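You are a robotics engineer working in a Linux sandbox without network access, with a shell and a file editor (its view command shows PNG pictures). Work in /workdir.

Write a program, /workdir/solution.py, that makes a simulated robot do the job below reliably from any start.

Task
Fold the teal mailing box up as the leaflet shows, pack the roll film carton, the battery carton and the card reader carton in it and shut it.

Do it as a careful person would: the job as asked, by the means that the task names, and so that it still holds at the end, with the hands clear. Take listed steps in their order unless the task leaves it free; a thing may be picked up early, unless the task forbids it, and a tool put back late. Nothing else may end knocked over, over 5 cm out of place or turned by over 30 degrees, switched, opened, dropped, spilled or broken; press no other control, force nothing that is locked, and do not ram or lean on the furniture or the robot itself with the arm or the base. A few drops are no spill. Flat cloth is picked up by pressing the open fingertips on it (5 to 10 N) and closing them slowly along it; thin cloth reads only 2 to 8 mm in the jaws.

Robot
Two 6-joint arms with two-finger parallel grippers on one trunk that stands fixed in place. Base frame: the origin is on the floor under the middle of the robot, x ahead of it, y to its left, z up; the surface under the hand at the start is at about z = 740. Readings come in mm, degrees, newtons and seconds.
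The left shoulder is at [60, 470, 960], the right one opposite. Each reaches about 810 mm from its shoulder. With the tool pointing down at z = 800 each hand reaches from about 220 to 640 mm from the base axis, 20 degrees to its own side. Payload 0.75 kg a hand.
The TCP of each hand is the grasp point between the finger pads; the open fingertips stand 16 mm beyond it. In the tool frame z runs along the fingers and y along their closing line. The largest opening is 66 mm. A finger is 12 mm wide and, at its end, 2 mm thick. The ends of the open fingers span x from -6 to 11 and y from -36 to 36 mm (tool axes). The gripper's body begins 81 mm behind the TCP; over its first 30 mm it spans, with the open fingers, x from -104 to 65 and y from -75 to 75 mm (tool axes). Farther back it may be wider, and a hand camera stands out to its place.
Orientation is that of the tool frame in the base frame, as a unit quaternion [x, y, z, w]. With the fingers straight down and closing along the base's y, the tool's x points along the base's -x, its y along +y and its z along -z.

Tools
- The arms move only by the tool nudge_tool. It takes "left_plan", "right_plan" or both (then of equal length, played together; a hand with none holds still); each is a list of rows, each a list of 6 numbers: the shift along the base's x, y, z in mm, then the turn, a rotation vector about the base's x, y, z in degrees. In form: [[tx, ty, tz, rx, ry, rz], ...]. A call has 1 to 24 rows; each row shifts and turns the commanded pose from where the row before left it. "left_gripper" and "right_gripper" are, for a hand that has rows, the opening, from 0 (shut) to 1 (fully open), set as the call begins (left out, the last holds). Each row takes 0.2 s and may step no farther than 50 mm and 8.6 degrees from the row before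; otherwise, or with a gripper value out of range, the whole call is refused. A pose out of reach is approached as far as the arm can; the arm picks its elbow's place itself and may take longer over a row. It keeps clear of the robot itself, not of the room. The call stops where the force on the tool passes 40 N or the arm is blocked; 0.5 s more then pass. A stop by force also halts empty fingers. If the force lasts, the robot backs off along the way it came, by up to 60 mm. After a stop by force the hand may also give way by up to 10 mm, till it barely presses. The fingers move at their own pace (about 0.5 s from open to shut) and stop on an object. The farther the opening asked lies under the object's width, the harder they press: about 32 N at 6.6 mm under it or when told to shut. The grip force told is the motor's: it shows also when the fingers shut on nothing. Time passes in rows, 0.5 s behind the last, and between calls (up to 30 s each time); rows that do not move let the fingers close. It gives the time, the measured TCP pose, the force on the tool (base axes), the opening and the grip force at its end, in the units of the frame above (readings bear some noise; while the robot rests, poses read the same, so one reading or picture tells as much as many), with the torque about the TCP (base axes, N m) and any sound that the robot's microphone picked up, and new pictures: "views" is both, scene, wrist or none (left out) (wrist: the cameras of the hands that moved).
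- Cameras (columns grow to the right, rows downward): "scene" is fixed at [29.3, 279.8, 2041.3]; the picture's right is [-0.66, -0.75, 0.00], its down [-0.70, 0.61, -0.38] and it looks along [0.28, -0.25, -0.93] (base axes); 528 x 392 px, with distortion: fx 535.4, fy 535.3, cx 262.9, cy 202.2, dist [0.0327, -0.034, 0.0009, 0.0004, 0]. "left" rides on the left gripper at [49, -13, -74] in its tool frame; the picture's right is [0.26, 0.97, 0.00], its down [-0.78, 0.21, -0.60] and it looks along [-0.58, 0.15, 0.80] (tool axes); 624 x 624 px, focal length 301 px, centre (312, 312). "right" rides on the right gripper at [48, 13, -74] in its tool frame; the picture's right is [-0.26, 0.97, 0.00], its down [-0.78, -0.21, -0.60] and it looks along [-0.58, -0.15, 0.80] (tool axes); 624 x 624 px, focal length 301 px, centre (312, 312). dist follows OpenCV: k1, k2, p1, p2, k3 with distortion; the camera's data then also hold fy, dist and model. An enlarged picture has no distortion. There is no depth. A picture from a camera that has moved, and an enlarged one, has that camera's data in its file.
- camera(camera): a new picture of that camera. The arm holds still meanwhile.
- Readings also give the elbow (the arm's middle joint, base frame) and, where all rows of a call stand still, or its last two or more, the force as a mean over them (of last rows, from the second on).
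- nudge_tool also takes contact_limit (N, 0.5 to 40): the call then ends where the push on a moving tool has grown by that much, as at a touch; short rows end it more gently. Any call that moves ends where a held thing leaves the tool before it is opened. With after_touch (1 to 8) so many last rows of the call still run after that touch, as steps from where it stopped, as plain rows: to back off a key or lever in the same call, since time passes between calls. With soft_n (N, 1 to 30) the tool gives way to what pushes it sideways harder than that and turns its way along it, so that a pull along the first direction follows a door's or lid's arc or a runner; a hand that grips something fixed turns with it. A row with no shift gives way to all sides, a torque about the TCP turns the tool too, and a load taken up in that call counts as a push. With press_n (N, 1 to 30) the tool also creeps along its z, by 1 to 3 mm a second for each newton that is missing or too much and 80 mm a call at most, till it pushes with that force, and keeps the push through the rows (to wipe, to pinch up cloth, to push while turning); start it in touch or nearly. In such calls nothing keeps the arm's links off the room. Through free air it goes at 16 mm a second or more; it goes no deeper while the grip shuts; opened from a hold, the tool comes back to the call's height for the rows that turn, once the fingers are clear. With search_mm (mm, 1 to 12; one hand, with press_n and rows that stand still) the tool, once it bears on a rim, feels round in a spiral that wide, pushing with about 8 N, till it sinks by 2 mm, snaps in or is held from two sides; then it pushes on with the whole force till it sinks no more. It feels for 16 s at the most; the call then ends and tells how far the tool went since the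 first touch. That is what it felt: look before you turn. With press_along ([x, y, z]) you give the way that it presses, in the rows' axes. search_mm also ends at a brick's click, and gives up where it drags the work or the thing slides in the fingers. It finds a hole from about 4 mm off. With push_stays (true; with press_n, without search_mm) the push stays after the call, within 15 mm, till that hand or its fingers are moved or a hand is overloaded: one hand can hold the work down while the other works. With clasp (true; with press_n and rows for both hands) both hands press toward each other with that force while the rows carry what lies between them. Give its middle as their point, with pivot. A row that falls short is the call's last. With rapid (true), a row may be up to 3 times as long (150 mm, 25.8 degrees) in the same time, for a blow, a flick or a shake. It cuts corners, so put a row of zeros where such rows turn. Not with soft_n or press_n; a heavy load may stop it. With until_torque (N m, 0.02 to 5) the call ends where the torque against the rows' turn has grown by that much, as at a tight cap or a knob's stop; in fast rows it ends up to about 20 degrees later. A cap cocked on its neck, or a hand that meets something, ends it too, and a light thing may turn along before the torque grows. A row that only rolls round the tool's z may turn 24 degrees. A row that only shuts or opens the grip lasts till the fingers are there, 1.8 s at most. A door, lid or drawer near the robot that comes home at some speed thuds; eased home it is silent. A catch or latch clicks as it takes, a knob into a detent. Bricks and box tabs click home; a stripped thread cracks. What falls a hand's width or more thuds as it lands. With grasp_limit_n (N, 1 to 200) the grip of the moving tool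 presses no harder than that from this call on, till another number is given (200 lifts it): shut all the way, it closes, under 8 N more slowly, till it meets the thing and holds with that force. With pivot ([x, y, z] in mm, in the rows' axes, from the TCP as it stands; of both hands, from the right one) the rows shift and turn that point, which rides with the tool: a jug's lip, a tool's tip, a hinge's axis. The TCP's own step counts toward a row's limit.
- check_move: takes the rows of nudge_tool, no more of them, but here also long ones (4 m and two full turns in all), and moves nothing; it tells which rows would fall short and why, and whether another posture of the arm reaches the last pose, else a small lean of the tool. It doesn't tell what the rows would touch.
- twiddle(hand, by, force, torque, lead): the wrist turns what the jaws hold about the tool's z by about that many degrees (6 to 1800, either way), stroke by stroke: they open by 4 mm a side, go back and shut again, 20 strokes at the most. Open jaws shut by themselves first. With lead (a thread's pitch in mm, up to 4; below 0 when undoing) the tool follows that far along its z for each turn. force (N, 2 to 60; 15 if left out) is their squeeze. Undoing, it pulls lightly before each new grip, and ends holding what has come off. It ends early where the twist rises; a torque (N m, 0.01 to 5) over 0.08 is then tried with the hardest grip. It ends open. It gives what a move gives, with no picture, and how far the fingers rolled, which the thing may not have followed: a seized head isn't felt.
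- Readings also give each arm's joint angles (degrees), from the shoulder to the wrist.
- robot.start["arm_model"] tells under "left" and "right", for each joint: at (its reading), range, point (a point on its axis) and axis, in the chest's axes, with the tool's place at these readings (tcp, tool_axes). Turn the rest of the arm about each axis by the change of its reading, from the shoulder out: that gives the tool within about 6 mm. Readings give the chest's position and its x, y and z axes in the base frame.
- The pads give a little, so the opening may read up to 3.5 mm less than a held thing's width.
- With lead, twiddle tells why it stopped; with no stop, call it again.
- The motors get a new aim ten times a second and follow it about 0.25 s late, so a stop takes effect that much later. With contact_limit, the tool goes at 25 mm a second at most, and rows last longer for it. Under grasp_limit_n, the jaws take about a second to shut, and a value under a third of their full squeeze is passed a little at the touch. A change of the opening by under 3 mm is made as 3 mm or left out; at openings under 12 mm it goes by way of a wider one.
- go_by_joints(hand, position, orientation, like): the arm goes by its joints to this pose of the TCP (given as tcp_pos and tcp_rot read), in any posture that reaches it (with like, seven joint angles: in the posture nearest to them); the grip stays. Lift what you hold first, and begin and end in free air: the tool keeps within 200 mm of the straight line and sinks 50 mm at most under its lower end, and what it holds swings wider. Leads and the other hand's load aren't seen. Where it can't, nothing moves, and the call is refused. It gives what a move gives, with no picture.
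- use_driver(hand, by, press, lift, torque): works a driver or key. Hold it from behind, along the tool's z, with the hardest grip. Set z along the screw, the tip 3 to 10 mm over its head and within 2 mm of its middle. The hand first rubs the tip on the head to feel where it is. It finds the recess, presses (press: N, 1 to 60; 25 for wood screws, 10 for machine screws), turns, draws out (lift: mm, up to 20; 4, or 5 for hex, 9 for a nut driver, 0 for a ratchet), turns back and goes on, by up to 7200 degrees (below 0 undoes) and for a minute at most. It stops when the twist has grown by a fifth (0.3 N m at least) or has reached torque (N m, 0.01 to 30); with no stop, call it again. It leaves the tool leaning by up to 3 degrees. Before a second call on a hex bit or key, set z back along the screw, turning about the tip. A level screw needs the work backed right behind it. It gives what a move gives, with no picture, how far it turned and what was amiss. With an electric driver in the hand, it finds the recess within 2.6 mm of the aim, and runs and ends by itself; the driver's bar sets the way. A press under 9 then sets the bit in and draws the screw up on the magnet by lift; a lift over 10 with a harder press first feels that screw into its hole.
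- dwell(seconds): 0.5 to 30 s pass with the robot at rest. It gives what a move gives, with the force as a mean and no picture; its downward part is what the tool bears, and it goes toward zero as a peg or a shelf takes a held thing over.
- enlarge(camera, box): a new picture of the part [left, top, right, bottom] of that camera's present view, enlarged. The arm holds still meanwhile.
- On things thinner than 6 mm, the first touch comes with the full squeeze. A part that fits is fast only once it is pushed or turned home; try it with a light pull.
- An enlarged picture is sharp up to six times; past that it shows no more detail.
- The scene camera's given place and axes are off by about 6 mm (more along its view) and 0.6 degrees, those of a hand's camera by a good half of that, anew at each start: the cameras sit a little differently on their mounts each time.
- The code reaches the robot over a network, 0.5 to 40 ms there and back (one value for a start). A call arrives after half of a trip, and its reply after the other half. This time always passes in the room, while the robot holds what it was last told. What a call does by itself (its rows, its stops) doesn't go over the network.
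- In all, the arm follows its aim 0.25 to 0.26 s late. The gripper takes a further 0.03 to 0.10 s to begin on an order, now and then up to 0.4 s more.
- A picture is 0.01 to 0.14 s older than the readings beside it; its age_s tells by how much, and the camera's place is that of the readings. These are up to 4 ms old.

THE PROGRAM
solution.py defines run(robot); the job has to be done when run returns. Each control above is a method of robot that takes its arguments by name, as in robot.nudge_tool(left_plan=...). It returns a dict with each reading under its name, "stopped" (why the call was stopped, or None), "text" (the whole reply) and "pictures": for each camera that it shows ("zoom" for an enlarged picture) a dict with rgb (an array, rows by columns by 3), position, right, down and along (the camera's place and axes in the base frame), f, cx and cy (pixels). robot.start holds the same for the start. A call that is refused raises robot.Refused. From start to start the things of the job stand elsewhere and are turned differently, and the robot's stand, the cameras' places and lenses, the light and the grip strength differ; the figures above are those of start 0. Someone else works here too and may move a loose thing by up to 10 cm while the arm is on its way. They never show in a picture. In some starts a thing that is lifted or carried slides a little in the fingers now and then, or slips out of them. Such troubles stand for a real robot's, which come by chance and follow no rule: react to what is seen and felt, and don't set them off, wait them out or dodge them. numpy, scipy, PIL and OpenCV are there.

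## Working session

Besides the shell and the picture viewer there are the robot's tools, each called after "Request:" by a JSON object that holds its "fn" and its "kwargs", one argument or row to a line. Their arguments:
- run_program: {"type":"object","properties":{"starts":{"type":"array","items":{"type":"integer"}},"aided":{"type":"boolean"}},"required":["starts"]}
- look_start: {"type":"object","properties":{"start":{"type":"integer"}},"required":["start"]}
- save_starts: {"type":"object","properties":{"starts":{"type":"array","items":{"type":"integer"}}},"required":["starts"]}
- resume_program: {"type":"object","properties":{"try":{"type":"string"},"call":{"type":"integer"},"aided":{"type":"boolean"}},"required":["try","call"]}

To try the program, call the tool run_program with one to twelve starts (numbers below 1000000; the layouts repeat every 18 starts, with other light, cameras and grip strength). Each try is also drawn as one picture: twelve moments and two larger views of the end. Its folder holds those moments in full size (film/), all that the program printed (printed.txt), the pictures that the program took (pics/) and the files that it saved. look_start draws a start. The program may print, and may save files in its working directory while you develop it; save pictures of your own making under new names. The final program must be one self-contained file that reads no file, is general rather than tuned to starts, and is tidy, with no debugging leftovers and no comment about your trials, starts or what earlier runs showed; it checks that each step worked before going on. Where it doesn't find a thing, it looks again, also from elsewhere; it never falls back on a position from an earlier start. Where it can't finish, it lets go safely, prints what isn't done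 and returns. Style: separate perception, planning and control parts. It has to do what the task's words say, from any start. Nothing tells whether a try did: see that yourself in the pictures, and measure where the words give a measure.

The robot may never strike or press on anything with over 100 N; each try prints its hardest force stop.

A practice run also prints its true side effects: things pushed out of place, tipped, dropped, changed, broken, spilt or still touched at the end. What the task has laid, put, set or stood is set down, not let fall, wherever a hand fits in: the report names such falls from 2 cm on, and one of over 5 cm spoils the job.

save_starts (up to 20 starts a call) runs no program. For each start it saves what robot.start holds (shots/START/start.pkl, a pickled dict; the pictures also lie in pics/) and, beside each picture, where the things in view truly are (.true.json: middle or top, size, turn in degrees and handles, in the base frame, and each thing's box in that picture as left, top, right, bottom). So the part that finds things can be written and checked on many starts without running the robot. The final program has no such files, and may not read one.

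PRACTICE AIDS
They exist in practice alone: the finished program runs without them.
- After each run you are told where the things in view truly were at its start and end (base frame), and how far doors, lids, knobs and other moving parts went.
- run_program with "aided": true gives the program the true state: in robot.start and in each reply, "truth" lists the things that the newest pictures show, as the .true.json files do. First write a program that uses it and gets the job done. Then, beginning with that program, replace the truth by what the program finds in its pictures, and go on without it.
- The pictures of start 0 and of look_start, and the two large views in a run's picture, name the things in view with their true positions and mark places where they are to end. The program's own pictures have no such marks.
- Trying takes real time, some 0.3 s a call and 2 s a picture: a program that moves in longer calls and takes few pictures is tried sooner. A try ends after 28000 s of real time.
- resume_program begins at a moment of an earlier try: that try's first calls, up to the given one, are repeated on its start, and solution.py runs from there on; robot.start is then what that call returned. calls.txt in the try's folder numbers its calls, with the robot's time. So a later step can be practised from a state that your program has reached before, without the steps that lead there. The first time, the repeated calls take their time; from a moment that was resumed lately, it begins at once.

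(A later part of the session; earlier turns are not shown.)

Request:
{"fn": "run_program", "kwargs": {
  "starts": [0,1,3,5,10,15],
  "aided": true
}}

```text
start 0: the program ran to its end; ended at 619 s after 252 calls; force stops 0; side effects: none; picture: runs/052_start0/film.png
truly, at the start (base frame, mm): teal mailing box middle [409.0, 68.0, 741.0], turned -37.0 degrees; roll film carton middle [421.0, -374.0, 762.0], turned 12.0 degrees; teal mailing box inside top [410.0, 70.0, 743.0], turned -37.0 degrees; battery carton middle [411.0, -289.0, 759.0], turned 3.0 degrees; card reader carton middle [394.0, -206.0, 758.0], turned 11.0 degrees; mail order work board middle [408.0, -290.0, 744.0], turned 8.0 degrees; white plug middle [550.0, -380.0, 745.0], turned -90.0 degrees; green plug middle [547.0, -414.0, 746.0], turned -90.0 degrees; yellow plug middle [539.0, -451.0, 747.0], turned -90.0 degrees; teal mailing box left front ear middle [260.0, 57.0, 741.0], turned to -0.0 degrees (shut 90.0, open 0.0); teal mailing box front wall middle [351.0, -11.0, 741.0], turned to -0.0 degrees (shut 90.0, open 0.0); teal mailing box wall top middle [333.0, -35.0, 741.0], turned to -0.0 degrees (shut 90.0, open 0.0); teal mailing box inner wall middle [315.0, -58.0, 741.0], turned to -0.0 degrees (shut 90.0, open 0.0); teal mailing box left side middle [318.0, 136.0, 741.0], turned to -0.0 degrees (shut 90.0, open 0.0); teal mailing box right front ear middle [442.0, -77.0, 741.0], turned to -0.0 degrees (shut 90.0, open 0.0); teal mailing box left back ear middle [377.0, 214.0, 741.0], turned to 0.0 degrees (shut 90.0, open 0.0)
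truly, at the end (base frame, mm): teal mailing box middle [396.0, 157.0, 741.0], turned 12.0 degrees; roll film carton middle [421.0, -374.0, 762.0], turned 12.0 degrees; teal mailing box inside top [395.0, 159.0, 743.0], turned 12.0 degrees; battery carton middle [411.0, -289.0, 759.0], turned 3.0 degrees; card reader carton middle [394.0, -206.0, 758.0], turned 11.0 degrees; teal mailing box lid flap middle [338.0, 431.0, 742.0], turned to 0.0 degrees (shut 90.0, open 0.0); teal mailing box lid middle [356.0, 344.0, 742.0], turned to -0.2 degrees (shut 90.0, open 0.0); teal mailing box left lid wing middle [256.0, 326.0, 742.0], turned to 0.1 degrees (shut 90.0, open 0.0); teal mailing box right lid wing middle [456.0, 368.0, 742.0], turned to 0.2 degrees (shut 90.0, open 0.0); mail order work board middle [408.0, -290.0, 744.0], turned 8.0 degrees; blue plug middle [550.0, 560.0, 746.0], turned -90.0 degrees; red plug middle [550.0, 600.0, 746.0], turned -90.0 degrees; yellow plug middle [539.0, -451.0, 747.0], turned -90.0 degrees; green plug middle [547.0, -414.0, 746.0], turned -90.0 degrees; white plug middle [550.0, -380.0, 745.0], turned -90.0 degrees; teal mailing box back wall middle [376.0, 253.0, 742.0], turned to 0.2 degrees (shut 90.0, open 0.0)
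truly, parts that move: teal mailing box left front ear turns from 90 (shut) to 0 (open) degrees: -0 at the start, -0 to 0.2 on the way, 0.2 at the end; teal mailing box front wall turns from 90 (shut) to 0 (open) degrees: -0 at the start, -0 to 0.3 on the way, 0.3 at the end; teal mailing box wall top turns from 90 (shut) to 0 (open) degrees: -0 at the start, -0 to 0.5 on the way, 0.4 at the end; teal mailing box inner wall turns from 90 (shut) to 0 (open) degrees: -0 at the start, -0 to 0.1 on the way, 0 at the end; teal mailing box left side turns from 90 (shut) to 0 (open) degrees: -0 at the start, -0 to 42.2 on the way, 17.8 at the end; teal mailing box right front ear turns from 90 (shut) to 0 (open) degrees: -0 at the start, -1.5 to 0.1 on the way, -1 at the end; teal mailing box left back ear turns from 90 (shut) to 0 (open) degrees: 0 at the start, 0 to 0.3 on the way, 0.3 at the end; teal mailing box left lid wing turns from 90 (shut) to 0 (open) degrees: 0 at the start, 0 to 0.2 on the way, 0.1 at the end
While folding the right side wall: the finger doesn't get under the card
While folding the right side wall: the finger doesn't get under the card
While folding the left side wall: the finger doesn't get under the card
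While folding the left side wall: the finger doesn't get under the card
While folding the left side wall: the finger doesn't get under the card
While folding the left side wall: the finger doesn't get under the card
While folding the left side wall: the finger doesn't get under the card
Not done: folding the left side wall, folding the left front ear, folding the left back ear, standing the left side wall, folding the right front ear, folding the right back ear, raising the front wall, creasing the inner wall, locking the inner wall, folding the right wing, folding the left wing, folding the lid flap, squaring the right back ear, squaring the left back ear, raising the back wall, packing the roll film carton, packing the battery carton, packing the card reader carton, shutting the lid

start 1: the program ran to its end; ended at 1545 s after 682 calls; force stops 1, the hardest at 40 N; side effects: none; picture: runs/052_start1/film.png
truly, at the start (base frame, mm): teal mailing box middle [360.0, 111.0, 741.0], turned -12.0 degrees; roll film carton middle [604.0, -172.0, 762.0], turned 100.0 degrees; teal mailing box inside top [361.0, 112.0, 743.0], turned -12.0 degrees; battery carton middle [519.0, -177.0, 759.0], turned 91.0 degrees; card reader carton middle [435.0, -190.0, 758.0], turned 99.0 degrees; teal mailing box back wall middle [381.0, 207.0, 741.0], turned to -0.0 degrees (shut 90.0, open 0.0); teal mailing box right side middle [471.0, 87.0, 741.0], turned to -0.0 degrees (shut 90.0, open 0.0); teal mailing box right back ear middle [492.0, 182.0, 741.0], turned to 0.0 degrees (shut 90.0, open 0.0); teal mailing box front wall middle [340.0, 15.0, 741.0], turned to -0.0 degrees (shut 90.0, open 0.0); teal mailing box left side middle [250.0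, 135.0, 741.0], turned to -0.0 degrees (shut 90.0, open 0.0); teal mailing box left back ear middle [271.0, 230.0, 741.0], turned to 0.0 degrees (shut 90.0, open 0.0); teal mailing box lid middle [401.0, 298.0, 741.0], turned to 0.0 degrees (shut 90.0, open 0.0); teal mailing box right front ear middle [450.0, -8.0, 741.0], turned to -0.0 degrees (shut 90.0, open 0.0); teal mailing box wall top middle [333.0, -14.0, 741.0], turned to -0.0 degrees (shut 90.0, open 0.0); teal mailing box right lid wing middle [501.0, 279.0, 741.0], turned to 0.0 degrees (shut 90.0, open 0.0); teal mailing box left front ear middle [229.0, 39.0, 741.0], turned to -0.0 degrees (shut 90.0, open 0.0)
truly, at the end (base frame, mm): teal mailing box middle [318.0, 125.0, 742.0], turned 1.0 degrees; roll film carton middle [604.0, -172.0, 762.0], turned 100.0 degrees; teal mailing box inside top [318.0, 127.0, 743.0], turned 1.0 degrees; battery carton middle [519.0, -177.0, 759.0], turned 91.0 degrees; card reader carton middle [435.0, -190.0, 758.0], turned 99.0 degrees; yellow plug middle [489.0, -401.0, 747.0], turned -90.0 degrees; green plug middle [497.0, -364.0, 746.0], turned -90.0 degrees; white plug middle [500.0, -330.0, 745.0], turned -90.0 degrees; teal mailing box lid flap middle [315.0, 405.0, 742.0], turned to 0.5 degrees (shut 90.0, open 0.0); red plug middle [499.0, 650.0, 746.0], turned -90.0 degrees; blue plug middle [499.0, 610.0, 746.0], turned -90.0 degrees; mail order work board middle [519.0, -180.0, 744.0], turned 96.0 degrees
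truly, parts that move: teal mailing box back wall turns from 90 (shut) to 0 (open) degrees: -0 at the start, -1.7 to 1.4 on the way, -0.1 at the end; teal mailing box right side turns from 90 (shut) to 0 (open) degrees: -0 at the start, -0 to 136.2 on the way, 64.1 at the end; teal mailing box right back ear turns from 90 (shut) to 0 (open) degrees: 0 at the start, -2.6 to 145 on the way, 67 at the end; teal mailing box front wall turns from 90 (shut) to 0 (open) degrees: -0 at the start, -0.1 to 27.2 on the way, 4.9 at the end; teal mailing box left side turns from 90 (shut) to 0 (open) degrees: -0 at the start, -0 to 135.9 on the way, 67 at the end; teal mailing box left back ear turns from 90 (shut) to 0 (open) degrees: 0 at the start, -2.3 to 145.2 on the way, 73.6 at the end; teal mailing box lid turns from 90 (shut) to 0 (open) degrees: 0 at the start, -0.5 to 0.6 on the way, -0 at the end; teal mailing box right front ear turns from 90 (shut) to 0 (open) degrees: -0 at the start, -2.6 to 147.7 on the way, 74.2 at the end
While folding the left side wall: the finger doesn't get under the card
While creasing the inner wall: a move was cut short: stopped in row 9 (right hand): the force on the tool passed its limit at 40 N (the readings are from after the stop); the commanded pose is now the measured one
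Not done: creasing the inner wall, locking the inner wall, folding the right wing, folding the left wing, folding the lid flap, squaring the right back ear, squaring the left back ear, raising the back wall, packing the roll film carton, packing the battery carton, packing the card reader carton, shutting the lid

start 3: the program ran to its end; ended at 1630 s after 707 calls; force stops 1, the hardest at 43 N; side effects: none; picture: runs/052_start3/film.png
truly, at the start (base frame, mm): teal mailing box middle [429.0, -24.0, 741.0], turned 10.0 degrees; roll film carton middle [544.0, -299.0, 762.0], turned 88.0 degrees; teal mailing box inside top [428.0, -22.0, 743.0], turned 10.0 degrees; battery carton middle [459.0, -287.0, 759.0], turned 79.0 degrees; card reader carton middle [374.0, -284.0, 758.0], turned 87.0 degrees; teal mailing box left back ear middle [301.0, 53.0, 741.0], turned to 0.0 degrees (shut 90.0, open 0.0); teal mailing box back wall middle [412.0, 73.0, 741.0], turned to -0.0 degrees (shut 90.0, open 0.0); teal mailing box left side middle [317.0, -43.0, 741.0], turned to -0.0 degrees (shut 90.0, open 0.0); mail order work board middle [459.0, -291.0, 744.0], turned 84.0 degrees; teal mailing box left lid wing middle [295.0, 150.0, 741.0], turned to 0.0 degrees (shut 90.0, open 0.0); teal mailing box left front ear middle [334.0, -139.0, 741.0], turned to -0.0 degrees (shut 90.0, open 0.0); teal mailing box lid middle [396.0, 165.0, 741.0], turned to 0.0 degrees (shut 90.0, open 0.0); teal mailing box front wall middle [445.0, -121.0, 741.0], turned to -0.0 degrees (shut 90.0, open 0.0); teal mailing box inner wall middle [456.0, -179.0, 741.0], turned to -0.0 degrees (shut 90.0, open 0.0); teal mailing box right back ear middle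 [523.0, 91.0, 741.0], turned to 0.0 degrees (shut 90.0, open 0.0); teal mailing box right side middle [540.0, -5.0, 741.0], turned to -0.0 degrees (shut 90.0, open 0.0)
truly, at the end (base frame, mm): teal mailing box middle [393.0, 154.0, 742.0], turned 5.0 degrees; roll film carton middle [544.0, -299.0, 762.0], turned 88.0 degrees; teal mailing box inside top [393.0, 156.0, 743.0], turned 5.0 degrees; battery carton middle [459.0, -287.0, 759.0], turned 79.0 degrees; card reader carton middle [374.0, -284.0, 758.0], turned 87.0 degrees; teal mailing box lid flap middle [371.0, 433.0, 742.0], turned to 0.3 degrees (shut 90.0, open 0.0); teal mailing box left lid wing middle [276.0, 340.0, 742.0], turned to 0.8 degrees (shut 90.0, open 0.0); teal mailing box lid middle [378.0, 345.0, 742.0], turned to 0.0 degrees (shut 90.0, open 0.0); teal mailing box right lid wing middle [479.0, 356.0, 742.0], turned to 0.7 degrees (shut 90.0, open 0.0); teal mailing box left back ear middle [319.0, 225.0, 776.0], turned to 74.2 degrees (shut 90.0, open 0.0); blue plug middle [550.0, 510.0, 746.0], turned -90.0 degrees; yellow plug middle [539.0, -501.0, 747.0], turned -90.0 degrees; teal mailing box back wall middle [385.0, 252.0, 742.0], turned to -0.1 degrees (shut 90.0, open 0.0); green plug middle [547.0, -464.0, 746.0], turned -90.0 degrees; mail order work board middle [459.0, -291.0, 744.0], turned 84.0 degrees; red plug middle [550.0, 550.0, 746.0], turned -90.0 degrees
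truly, parts that move: teal mailing box left back ear turns from 90 (shut) to 0 (open) degrees: 0 at the start, -11.9 to 146.9 on the way, 74.2 at the end; teal mailing box back wall turns from 90 (shut) to 0 (open) degrees: -0 at the start, -1.2 to 1.6 on the way, -0.1 at the end; teal mailing box left side turns from 90 (shut) to 0 (open) degrees: -0 at the start, -0 to 141.2 on the way, 71.7 at the end; teal mailing box left lid wing turns from 90 (shut) to 0 (open) degrees: 0 at the start, 0 to 0.9 on the way, 0.8 at the end; teal mailing box left front ear turns from 90 (shut) to 0 (open) degrees: -0 at the start, -11.9 to 144.5 on the way, 79.5 at the end; teal mailing box lid turns from 90 (shut) to 0 (open) degrees: 0 at the start, -0.4 to 0.3 on the way, 0 at the end; teal mailing box front wall turns from 90 (shut) to 0 (open) degrees: -0 at the start, -0.1 to 16.1 on the way, 1.1 at the end; teal mailing box inner wall turns from 90 (shut) to 0 (open) degrees: -0 at the start, -0 to 83.6 on the way, 40.5 at the end
While folding the left side wall: the finger doesn't get under the card
While folding the left side wall: the finger doesn't get under the card
While folding the left side wall: the finger doesn't get under the card
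While folding the left side wall: the finger doesn't get under the card
While raising the front wall: a move was cut short: stopped in row 8 (left hand): the force on the tool passed its limit at 43 N (the readings are from after the stop); the commanded pose is now the measured one
Not done: locking the inner wall, folding the right wing, folding the left wing, folding the lid flap, squaring the right back ear, squaring the left back ear, raising the back wall, packing the roll film carton, packing the battery carton, packing the card reader carton, shutting the lid

start 5: the program ran to its end; ended at 1131 s after 481 calls; force stops 1, the hardest at 42 N; side effects: none; picture: runs/052_start5/film.png
truly, at the start (base frame, mm): teal mailing box middle [352.0, 77.0, 741.0], turned -2.0 degrees; roll film carton middle [536.0, -252.0, 762.0], turned 82.0 degrees; teal mailing box inside top [352.0, 79.0, 743.0], turned -2.0 degrees; battery carton middle [453.0, -230.0, 759.0], turned 73.0 degrees; card reader carton middle [369.0, -217.0, 758.0], turned 81.0 degrees; teal mailing box front wall middle [348.0, -21.0, 741.0], turned to -0.0 degrees (shut 90.0, open 0.0); teal mailing box wall top middle [347.0, -51.0, 741.0], turned to -0.0 degrees (shut 90.0, open 0.0); teal mailing box left side middle [239.0, 82.0, 741.0], turned to -0.0 degrees (shut 90.0, open 0.0); teal mailing box right side middle [465.0, 73.0, 741.0], turned to -0.0 degrees (shut 90.0, open 0.0); teal mailing box back wall middle [356.0, 176.0, 741.0], turned to -0.0 degrees (shut 90.0, open 0.0); teal mailing box inner wall middle [345.0, -80.0, 741.0], turned to -0.0 degrees (shut 90.0, open 0.0); teal mailing box left front ear middle [235.0, -15.0, 741.0], turned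 to -0.0 degrees (shut 90.0, open 0.0); teal mailing box right front ear middle [461.0, -25.0, 741.0], turned to -0.0 degrees (shut 90.0, open 0.0); teal mailing box left back ear middle [243.0, 180.0, 741.0], turned to 0.0 degrees (shut 90.0, open 0.0); teal mailing box right back ear middle [469.0, 170.0, 741.0], turned to 0.0 degrees (shut 90.0, open 0.0); mail order leaflet middle [633.0, 101.0, 873.0], turned -103.0 degrees
truly, at the end (base frame, mm): teal mailing box middle [325.0, 34.0, 741.0], turned -1.0 degrees; teal mailing box inside top [325.0, 36.0, 743.0], turned -1.0 degrees; yellow plug middle [439.0, -451.0, 747.0], turned -90.0 degrees; green plug middle [447.0, -414.0, 746.0], turned -90.0 degrees; blue plug middle [449.0, 560.0, 746.0], turned -90.0 degrees; white plug middle [450.0, -380.0, 745.0], turned -90.0 degrees; red plug middle [449.0, 600.0, 746.0], turned -90.0 degrees; mail order work board middle [453.0, -233.0, 744.0], turned 78.0 degrees; yellow lead middle [620.0, -450.0, 743.0]; blue lead middle [620.0, 560.0, 743.0]; green lead middle [620.0, -415.0, 743.0]; white lead middle [620.0, -380.0, 743.0]; red lead middle [620.0, 600.0, 743.0]; teal mailing box back wall middle [326.0, 107.0, 768.0], turned to 87.6 degrees (shut 90.0, open 0.0); teal mailing box left back ear middle [269.0, 103.0, 768.0], turned to 90.0 degrees (shut 90.0, open 0.0); teal mailing box right back ear middle [384.0, 102.0, 768.0], turned to 90.0 degrees (shut 90.0, open 0.0)
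truly, parts that move: teal mailing box front wall turns from 90 (shut) to 0 (open) degrees: -0 at the start, -0.1 to 91.9 on the way, 89.5 at the end; teal mailing box wall top turns from 90 (shut) to 0 (open) degrees: -0 at the start, -0.4 to 89.3 on the way, 82.3 at the end; teal mailing box left side turns from 90 (shut) to 0 (open) degrees: -0 at the start, -0 to 136.5 on the way, 88.8 at the end; teal mailing box right side turns from 90 (shut) to 0 (open) degrees: -0 at the start, -0 to 136.9 on the way, 88.9 at the end; teal mailing box back wall turns from 90 (shut) to 0 (open) degrees: -0 at the start, -1.4 to 90.5 on the way, 87.6 at the end; teal mailing box inner wall turns from 90 (shut) to 0 (open) degrees: -0 at the start, -0 to 122.3 on the way, 96.8 at the end; teal mailing box left front ear turns from 90 (shut) to 0 (open) degrees: -0 at the start, -3.2 to 143.5 on the way, 89.6 at the end; teal mailing box right front ear turns from 90 (shut) to 0 (open) degrees: -0 at the start, -3.7 to 144.8 on the way, 89.6 at the end
While folding the left side wall: the finger doesn't get under the card
While folding the lid flap: a move was cut short: stopped in row 2 (left hand): the force on the tool passed its limit at 42 N (the readings are from after the stop); the commanded pose is now the measured one
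The box is folded, packed and shut.

start 10: the program ran to its end; ended at 570 s after 235 calls; force stops 0; side effects: none; picture: runs/052_start10/film.png
truly, at the start (base frame, mm): teal mailing box middle [398.0, 139.0, 741.0], turned 28.0 degrees; roll film carton middle [391.0, -219.0, 762.0], turned -65.0 degrees; teal mailing box inside top [397.0, 140.0, 743.0], turned 28.0 degrees; battery carton middle [471.0, -191.0, 759.0], turned -74.0 degrees; card reader carton middle [549.0, -156.0, 758.0], turned -66.0 degrees; mail order work board middle [470.0, -188.0, 744.0], turned -69.0 degrees; teal mailing box left side middle [298.0, 85.0, 741.0], turned to -0.0 degrees (shut 90.0, open 0.0); teal mailing box left front ear middle [344.0, -1.0, 741.0], turned to -0.0 degrees (shut 90.0, open 0.0); teal mailing box left back ear middle [252.0, 171.0, 741.0], turned to 0.0 degrees (shut 90.0, open 0.0); teal mailing box front wall middle [444.0, 52.0, 741.0], turned to -0.0 degrees (shut 90.0, open 0.0); teal mailing box back wall middle [351.0, 225.0, 741.0], turned to -0.0 degrees (shut 90.0, open 0.0); teal mailing box wall top middle [458.0, 26.0, 741.0], turned to -0.0 degrees (shut 90.0, open 0.0); white plug middle [550.0, -330.0, 745.0], turned -90.0 degrees; teal mailing box inner wall middle [472.0, 0.0, 741.0], turned to -0.0 degrees (shut 90.0, open 0.0); green plug middle [547.0, -364.0, 746.0], turned -90.0 degrees; teal mailing box right side middle [497.0, 192.0, 741.0], turned to -0.0 degrees (shut 90.0, open 0.0)
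truly, at the end (base frame, mm): teal mailing box middle [393.0, 155.0, 741.0], turned 11.0 degrees; roll film carton middle [391.0, -219.0, 762.0], turned -65.0 degrees; teal mailing box inside top [393.0, 157.0, 743.0], turned 11.0 degrees; battery carton middle [471.0, -191.0, 759.0], turned -74.0 degrees; card reader carton middle [549.0, -156.0, 758.0], turned -66.0 degrees; teal mailing box lid flap middle [339.0, 429.0, 742.0], turned to 0.0 degrees (shut 90.0, open 0.0); teal mailing box lid middle [356.0, 343.0, 742.0], turned to -0.3 degrees (shut 90.0, open 0.0); teal mailing box left lid wing middle [255.0, 326.0, 742.0], turned to 0.1 degrees (shut 90.0, open 0.0); teal mailing box right lid wing middle [456.0, 365.0, 742.0], turned to 0.3 degrees (shut 90.0, open 0.0); teal mailing box back wall middle [374.0, 251.0, 742.0], turned to 0.2 degrees (shut 90.0, open 0.0); teal mailing box left back ear middle [264.0, 229.0, 748.0], turned to 0.4 degrees (shut 90.0, open 0.0); teal mailing box right back ear middle [469.0, 269.0, 766.0], turned to -0.8 degrees (shut 90.0, open 0.0); yellow plug middle [539.0, -401.0, 747.0], turned -90.0 degrees; blue plug middle [550.0, 610.0, 746.0], turned -90.0 degrees; green plug middle [547.0, -364.0, 746.0], turned -90.0 degrees; red plug middle [550.0, 650.0, 746.0], turned -90.0 degrees
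truly, parts that move: teal mailing box left side turns from 90 (shut) to 0 (open) degrees: -0 at the start, -0 to 36.5 on the way, 14.4 at the end; teal mailing box left front ear turns from 90 (shut) to 0 (open) degrees: -0 at the start, -0 to 0.2 on the way, 0.2 at the end; teal mailing box left back ear turns from 90 (shut) to 0 (open) degrees: 0 at the start, 0 to 0.4 on the way, 0.4 at the end; teal mailing box front wall turns from 90 (shut) to 0 (open) degrees: -0 at the start, -0 to 0.3 on the way, 0.3 at the end; teal mailing box back wall turns from 90 (shut) to 0 (open) degrees: -0 at the start, -0.1 to 0.3 on the way, 0.2 at the end; teal mailing box wall top turns from 90 (shut) to 0 (open) degrees: -0 at the start, -0 to 0.5 on the way, 0.4 at the end; teal mailing box inner wall turns from 90 (shut) to 0 (open) degrees: -0 at the start, -0 to 0.1 on the way, 0.1 at the end; teal mailing box right side turns from 90 (shut) to 0 (open) degrees: -0 at the start, -0 to 136.7 on the way, 68 at the end
While folding the right side wall: the finger doesn't get under the card
While folding the left side wall: the finger doesn't get under the card
While folding the left side wall: the finger doesn't get under the card
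While folding the left side wall: the finger doesn't get under the card
While folding the left side wall: the finger doesn't get under the card
While folding the left side wall: the finger doesn't get under the card
Not done: folding the left side wall, folding the left front ear, folding the left back ear, standing the left side wall, folding the right front ear, folding the right back ear, raising the front wall, creasing the inner wall, locking the inner wall, folding the right wing, folding the left wing, folding the lid flap, squaring the right back ear, squaring the left back ear, raising the back wall, packing the roll film carton, packing the battery carton, packing the card reader carton, shutting the lid

start 15: the program ran to its end; ended at 801 s after 328 calls; force stops 1, the hardest at 43 N; side effects: none; picture: runs/052_start15/film.png
truly, at the start (base frame, mm): teal mailing box middle [346.0, 163.0, 741.0], turned -180.0 degrees; roll film carton middle [329.0, -221.0, 762.0], turned -79.0 degrees; teal mailing box inside top [346.0, 161.0, 743.0], turned -180.0 degrees; battery carton middle [414.0, -214.0, 759.0], turned -88.0 degrees; card reader carton middle [498.0, -199.0, 758.0], turned -80.0 degrees; mail order work board middle [413.0, -211.0, 744.0], turned -83.0 degrees; teal mailing box lid flap middle [348.0, -117.0, 741.0], turned to 0.0 degrees (shut 90.0, open 0.0); white plug middle [500.0, -330.0, 745.0], turned -90.0 degrees; teal mailing box lid middle [347.0, -29.0, 741.0], turned to 0.0 degrees (shut 90.0, open 0.0); teal mailing box right side middle [232.0, 162.0, 741.0], turned to -0.0 degrees (shut 90.0, open 0.0); teal mailing box right back ear middle [233.0, 64.0, 741.0], turned to 0.0 degrees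 (shut 90.0, open 0.0); teal mailing box left lid wing middle [449.0, -31.0, 741.0], turned to 0.0 degrees (shut 90.0, open 0.0); green plug middle [497.0, -364.0, 746.0], turned -90.0 degrees; teal mailing box back wall middle [346.0, 64.0, 741.0], turned to -0.0 degrees (shut 90.0, open 0.0); teal mailing box right lid wing middle [245.0, -33.0, 741.0], turned to 0.0 degrees (shut 90.0, open 0.0); teal mailing box right front ear middle [232.0, 259.0, 741.0], turned to -0.0 degrees (shut 90.0, open 0.0)
truly, at the end (base frame, mm): teal mailing box middle [324.0, 168.0, 742.0], turned 1.0 degrees; roll film carton middle [329.0, -221.0, 762.0], turned -79.0 degrees; teal mailing box inside top [324.0, 170.0, 743.0], turned 1.0 degrees; battery carton middle [414.0, -214.0, 759.0], turned -88.0 degrees; card reader carton middle [498.0, -199.0, 758.0], turned -80.0 degrees; teal mailing box lid flap middle [320.0, 448.0, 742.0], turned to 0.3 degrees (shut 90.0, open 0.0); teal mailing box lid middle [321.0, 359.0, 742.0], turned to -0.0 degrees (shut 90.0, open 0.0); teal mailing box left lid wing middle [219.0, 361.0, 742.0], turned to 0.7 degrees (shut 90.0, open 0.0); blue plug middle [500.0, 610.0, 746.0], turned -90.0 degrees; red plug middle [500.0, 650.0, 746.0], turned -90.0 degrees; teal mailing box right lid wing middle [423.0, 364.0, 742.0], turned to 0.5 degrees (shut 90.0, open 0.0); yellow plug middle [489.0, -401.0, 747.0], turned -90.0 degrees; green plug middle [497.0, -364.0, 746.0], turned -90.0 degrees; white plug middle [500.0, -330.0, 745.0], turned -90.0 degrees; teal mailing box left back ear middle [253.0, 244.0, 776.0], turned to 72.0 degrees (shut 90.0, open 0.0); teal mailing box back wall middle [322.0, 266.0, 742.0], turned to 0.0 degrees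 (shut 90.0, open 0.0)
truly, parts that move: teal mailing box lid flap turns from 90 (shut) to 0 (open) degrees: 0 at the start, 0 to 0.4 on the way, 0.3 at the end; teal mailing box lid turns from 90 (shut) to 0 (open) degrees: 0 at the start, -0.3 to 0.1 on the way, -0 at the end; teal mailing box right side turns from 90 (shut) to 0 (open) degrees: -0 at the start, -0 to 137 on the way, 69.8 at the end; teal mailing box right back ear turns from 90 (shut) to 0 (open) degrees: 0 at the start, -4 to 146.4 on the way, 74.4 at the end; teal mailing box left lid wing turns from 90 (shut) to 0 (open) degrees: 0 at the start, 0 to 0.7 on the way, 0.7 at the end; teal mailing box back wall turns from 90 (shut) to 0 (open) degrees: -0 at the start, -0.1 to 0.3 on the way, 0 at the end; teal mailing box right lid wing turns from 90 (shut) to 0 (open) degrees: 0 at the start, 0 to 0.6 on the way, 0.5 at the end; teal mailing box right front ear turns from 90 (shut) to 0 (open) degrees: -0 at the start, -4 to 148.1 on the way, 74.8 at the end
While sliding the box: a move was cut short: a pose was out of reach
While folding the left side wall: the finger doesn't get under the card
While raising the front wall: a move was cut short: stopped in row 8 (left hand): the force on the tool passed its limit at 43 N (the readings are from after the stop); the commanded pose is now the measured one
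Not done: raising the front wall, creasing the inner wall, locking the inner wall, folding the right wing, folding the left wing, folding the lid flap, squaring the right back ear, squaring the left back ear, raising the back wall, packing the roll film carton, packing the battery carton, packing the card reader carton, shutting the lid
```

```bash
cd /workdir; cat tmp/dry_all.txt | tail -40; wc -l dev/*.py
```

```text
The box is folded, packed and shut.
0 calls 277 sim s 689 real 65 |155.] |wall 12.1 |155.] |wall -0.6 4.8 |ear -8.4 9.4 |ear 6.1 |172.] |ear 9.6 |ear 13.5 |wall 16.0 |110.] |wall 12.1 |wall 8.9 |50.]) 9.6 14.0 |wing 8.6 |60.]) 9.6 16.0 |wing 9.9 |43.]) 10.1 16.0 |flap 12.3 |ear 3.5 |ear -1.1 |wall 10.4 |carto |carto |carto |lid 15.0
The box is folded, packed and shut.
1 calls 293 sim s 733 real 65 |155.] |wall 12.1 |155.] |wall -0.6 4.8 |ear -10.0 9.4 |ear 6.1 |172.] |ear 7.3 |ear 11.0 |wall 16.0 |110.] |wall 12.1 |wall 8.9 |50.]) 9.6 14.0 |wing 8.6 |60.]) 9.6 16.0 |wing 9.9 |43.]) 10.1 16.0 |flap 12.3 |ear 3.5 |ear -1.1 |wall 10.4 |carto |carto |carto |lid 15.0
The box is folded, packed and shut.
2 calls 273 sim s 674 real 62 |155.] |wall 12.1 |155.] |wall -0.6 4.8 |ear -8.4 9.4 |ear 6.1 |172.] |ear 9.6 |ear 13.5 |wall 16.0 |110.] |wall 12.1 |wall 8.9 |50.]) 9.6 14.0 |wing 8.6 |60.]) 9.6 16.0 |wing 9.9 |43.]) 10.1 16.0 |flap 12.3 |ear 3.5 |ear -1.1 |wall 10.4 |carto |carto |carto |lid 15.0
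The box is folded, packed and shut.
3 calls 274 sim s 681 real 67 |155.] |wall 12.1 |155.] |wall -0.6 4.8 |ear -8.4 9.4 |ear 6.1 |172.] |ear 9.6 |ear 13.5 |wall 16.0 |110.] |wall 12.1 |wall 8.9 |50.]) 9.6 14.0 |wing 8.6 |60.]) 9.6 16.0 |wing 9.9 |43.]) 10.1 16.0 |flap 12.3 |ear 3.5 |ear -1.1 |wall 10.4 |carto |carto |carto |lid 15.0
The box is folded, packed and shut.
4 calls 274 sim s 679 real 52 |155.] |wall 12.1 |155.] |wall -0.6 4.8 |ear -8.4 9.4 |ear 6.1 |172.] |ear 9.6 |ear 13.5 |wall 16.0 |110.] |wall 12.1 |wall 8.9 |50.]) 9.6 14.0 |wing 8.6 |60.]) 9.6 16.0 |wing 9.9 |43.]) 10.1 16.0 |flap 12.3 |ear 3.5 |ear -1.1 |wall 10.4 |carto |carto |carto |lid 15.0
The box is folded, packed and shut.
6 calls 277 sim s 691 real 61 |155.] |wall 12.1 |155.] |wall -0.6 4.8 |ear -8.4 9.4 |ear 6.1 |172.] |ear 9.6 |ear 13.5 |wall 16.0 |110.] |wall 12.1 |wall 8.9 |50.]) 9.6 14.0 |wing 8.6 |60.]) 9.6 16.0 |wing 9.9 |43.]) 10.1 16.0 |flap 12.3 |ear 3.5 |ear -1.1 |wall 10.4 |carto |carto |carto |lid 15.0
The box is folded, packed and shut.
7 calls 275 sim s 681 real 55 |155.] |wall 12.1 |155.] |wall -0.6 4.8 |ear -10.0 9.4 |ear 6.1 |172.] |ear 6.7 |ear 10.7 |wall 16.0 |110.] |wall 12.1 |wall 8.9 |50.]) 9.6 14.0 |wing 8.6 |60.]) 9.6 16.0 |wing 9.9 |43.]) 10.1 16.0 |flap 12.3 |ear 3.5 |ear -1.1 |wall 10.4 |carto |carto |carto |lid 15.0
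The box is folded, packed and shut.
8 calls 275 sim s 683 real 62 |155.] |wall 12.1 |155.] |wall -0.6 4.8 |ear -8.4 9.4 |ear 6.1 |172.] |ear 9.6 |ear 13.5 |wall 16.0 |110.] |wall 12.1 |wall 8.9 |50.]) 9.6 14.0 |wing 8.6 |60.]) 9.6 16.0 |wing 9.9 |43.]) 10.1 16.0 |flap 12.3 |ear 3.5 |ear -1.1 |wall 10.4 |carto |carto |carto |lid 15.0
The box is folded, packed and shut.
9 calls 276 sim s 684 real 61 |155.] |wall 12.1 |155.] |wall -0.6 4.8 |ear -8.4 9.4 |ear 6.1 |172.] |ear 9.6 |ear 13.5 |wall 16.0 |110.] |wall 12.1 |wall 8.9 |50.]) 9.6 14.0 |wing 8.6 |60.]) 9.6 16.0 |wing 9.9 |43.]) 10.1 16.0 |flap 12.3 |ear 3.5 |ear -1.1 |wall 10.4 |carto |carto |carto |lid 15.0
The box is folded, packed and shut.
10 calls 299 sim s 731 real 63 |155.] |wall 12.1 |155.] |wall -0.6 4.8 |ear -8.4 9.4 |ear 6.1 |172.] |ear 9.6 |ear 13.5 |wall 16.0 |110.] |wall 12.1 |wall 8.9 |50.]) 9.6 14.0 |wing 8.6 |60.]) 9.6 16.0 |wing 9.9 |43.]) 10.1 16.0 |flap 12.3 |ear 3.5 |ear -1.1 |wall 10.4 |carto |carto |carto |lid 15.0
The box is folded, packed and shut.
11 calls 273 sim s 674 real 57 |155.] |wall 12.1 |155.] |wall -0.6 4.8 |ear -10.0 9.4 |ear 6.1 |172.] |ear 7.3 |ear 11.0 |wall 16.0 |110.] |wall 12.1 |wall 8.9 |50.]) 9.6 14.0 |wing 8.6 |60.]) 9.6 16.0 |wing 9.9 |43.]) 10.1 16.0 |flap 12.3 |ear 3.5 |ear -1.1 |wall 10.4 |carto |carto |carto |lid 15.0
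The box is folded, packed and shut.
12 calls 279 sim s 698 real 56 |155.] |wall 12.1 |155.] |wall -0.6 4.8 |ear -8.4 9.4 |ear 6.1 |172.] |ear 9.6 |ear 13.5 |wall 16.0 |110.] |wall 12.1 |wall 8.9 |50.]) 9.6 14.0 |wing 8.6 |60.]) 9.6 16.0 |wing 9.9 |43.]) 10.1 16.0 |flap 12.3 |ear 3.5 |ear -1.1 |wall 10.4 |carto |carto |carto |lid 15.0
The box is folded, packed and shut.
13 calls 285 sim s 710 real 61 |155.] |wall 12.1 |155.] |wall -0.6 4.8 |ear -10.0 9.4 |ear 6.1 |172.] |ear 6.7 |ear 10.7 |wall 16.0 |110.] |wall 12.1 |wall 8.9 |50.]) 9.6 14.0 |wing 8.6 |60.]) 9.6 16.0 |wing 9.9 |43.]) 10.1 16.0 |flap 12.3 |ear 3.5 |ear -1.1 |wall 10.4 |carto |carto |carto |lid 15.0
The box is folded, packed and shut.
14 calls 273 sim s 674 real 60 |155.] |wall 12.1 |155.] |wall -0.6 4.8 |ear -8.4 9.4 |ear 6.1 |172.] |ear 9.6 |ear 13.5 |wall 16.0 |110.] |wall 12.1 |wall 8.9 |50.]) 9.6 14.0 |wing 8.6 |60.]) 9.6 16.0 |wing 9.9 |43.]) 10.1 16.0 |flap 12.3 |ear 3.5 |ear -1.1 |wall 10.4 |carto |carto |carto |lid 15.0
The box is folded, packed and shut.
16 calls 277 sim s 692 real 57 |155.] |wall 12.1 |155.] |wall -0.6 4.8 |ear -10.0 9.4 |ear 6.1 |172.] |ear 7.3 |ear 12.3 |wall 16.0 |110.] |wall 12.1 |wall 8.9 |50.]) 9.6 14.0 |wing 8.6 |60.]) 9.6 16.0 |wing 9.9 |43.]) 10.1 16.0 |flap 12.3 |ear 3.5 |ear -1.1 |wall 10.4 |carto |carto |carto |lid 15.0
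The box is folded, packed and shut.
17 calls 275 sim s 681 real 53 |155.] |wall 12.1 |155.] |wall -0.6 4.8 |ear -10.0 9.4 |ear 6.1 |172.] |ear 6.7 |ear 10.7 |wall 16.0 |110.] |wall 12.1 |wall 8.9 |50.]) 9.6 14.0 |wing 8.6 |60.]) 9.6 16.0 |wing 9.9 |43.]) 10.1 16.0 |flap 12.3 |ear 3.5 |ear -1.1 |wall 10.4 |carto |carto |carto |lid 15.0
    85 dev/a_geo.py
    70 dev/b_kin.py
    98 dev/c_model.py
   210 dev/d_see.py
   118 dev/e_find.py
   106 dev/f_carton.py
   199 dev/g_rig.py
   742 dev/h_plan.py
   111 dev/i_hands.py
   129 dev/j_eyes.py
   379 dev/k_job.py
     9 dev/off.py
    18 dev/viz.py
    84 dev/z_dev.py
  2358 total
```

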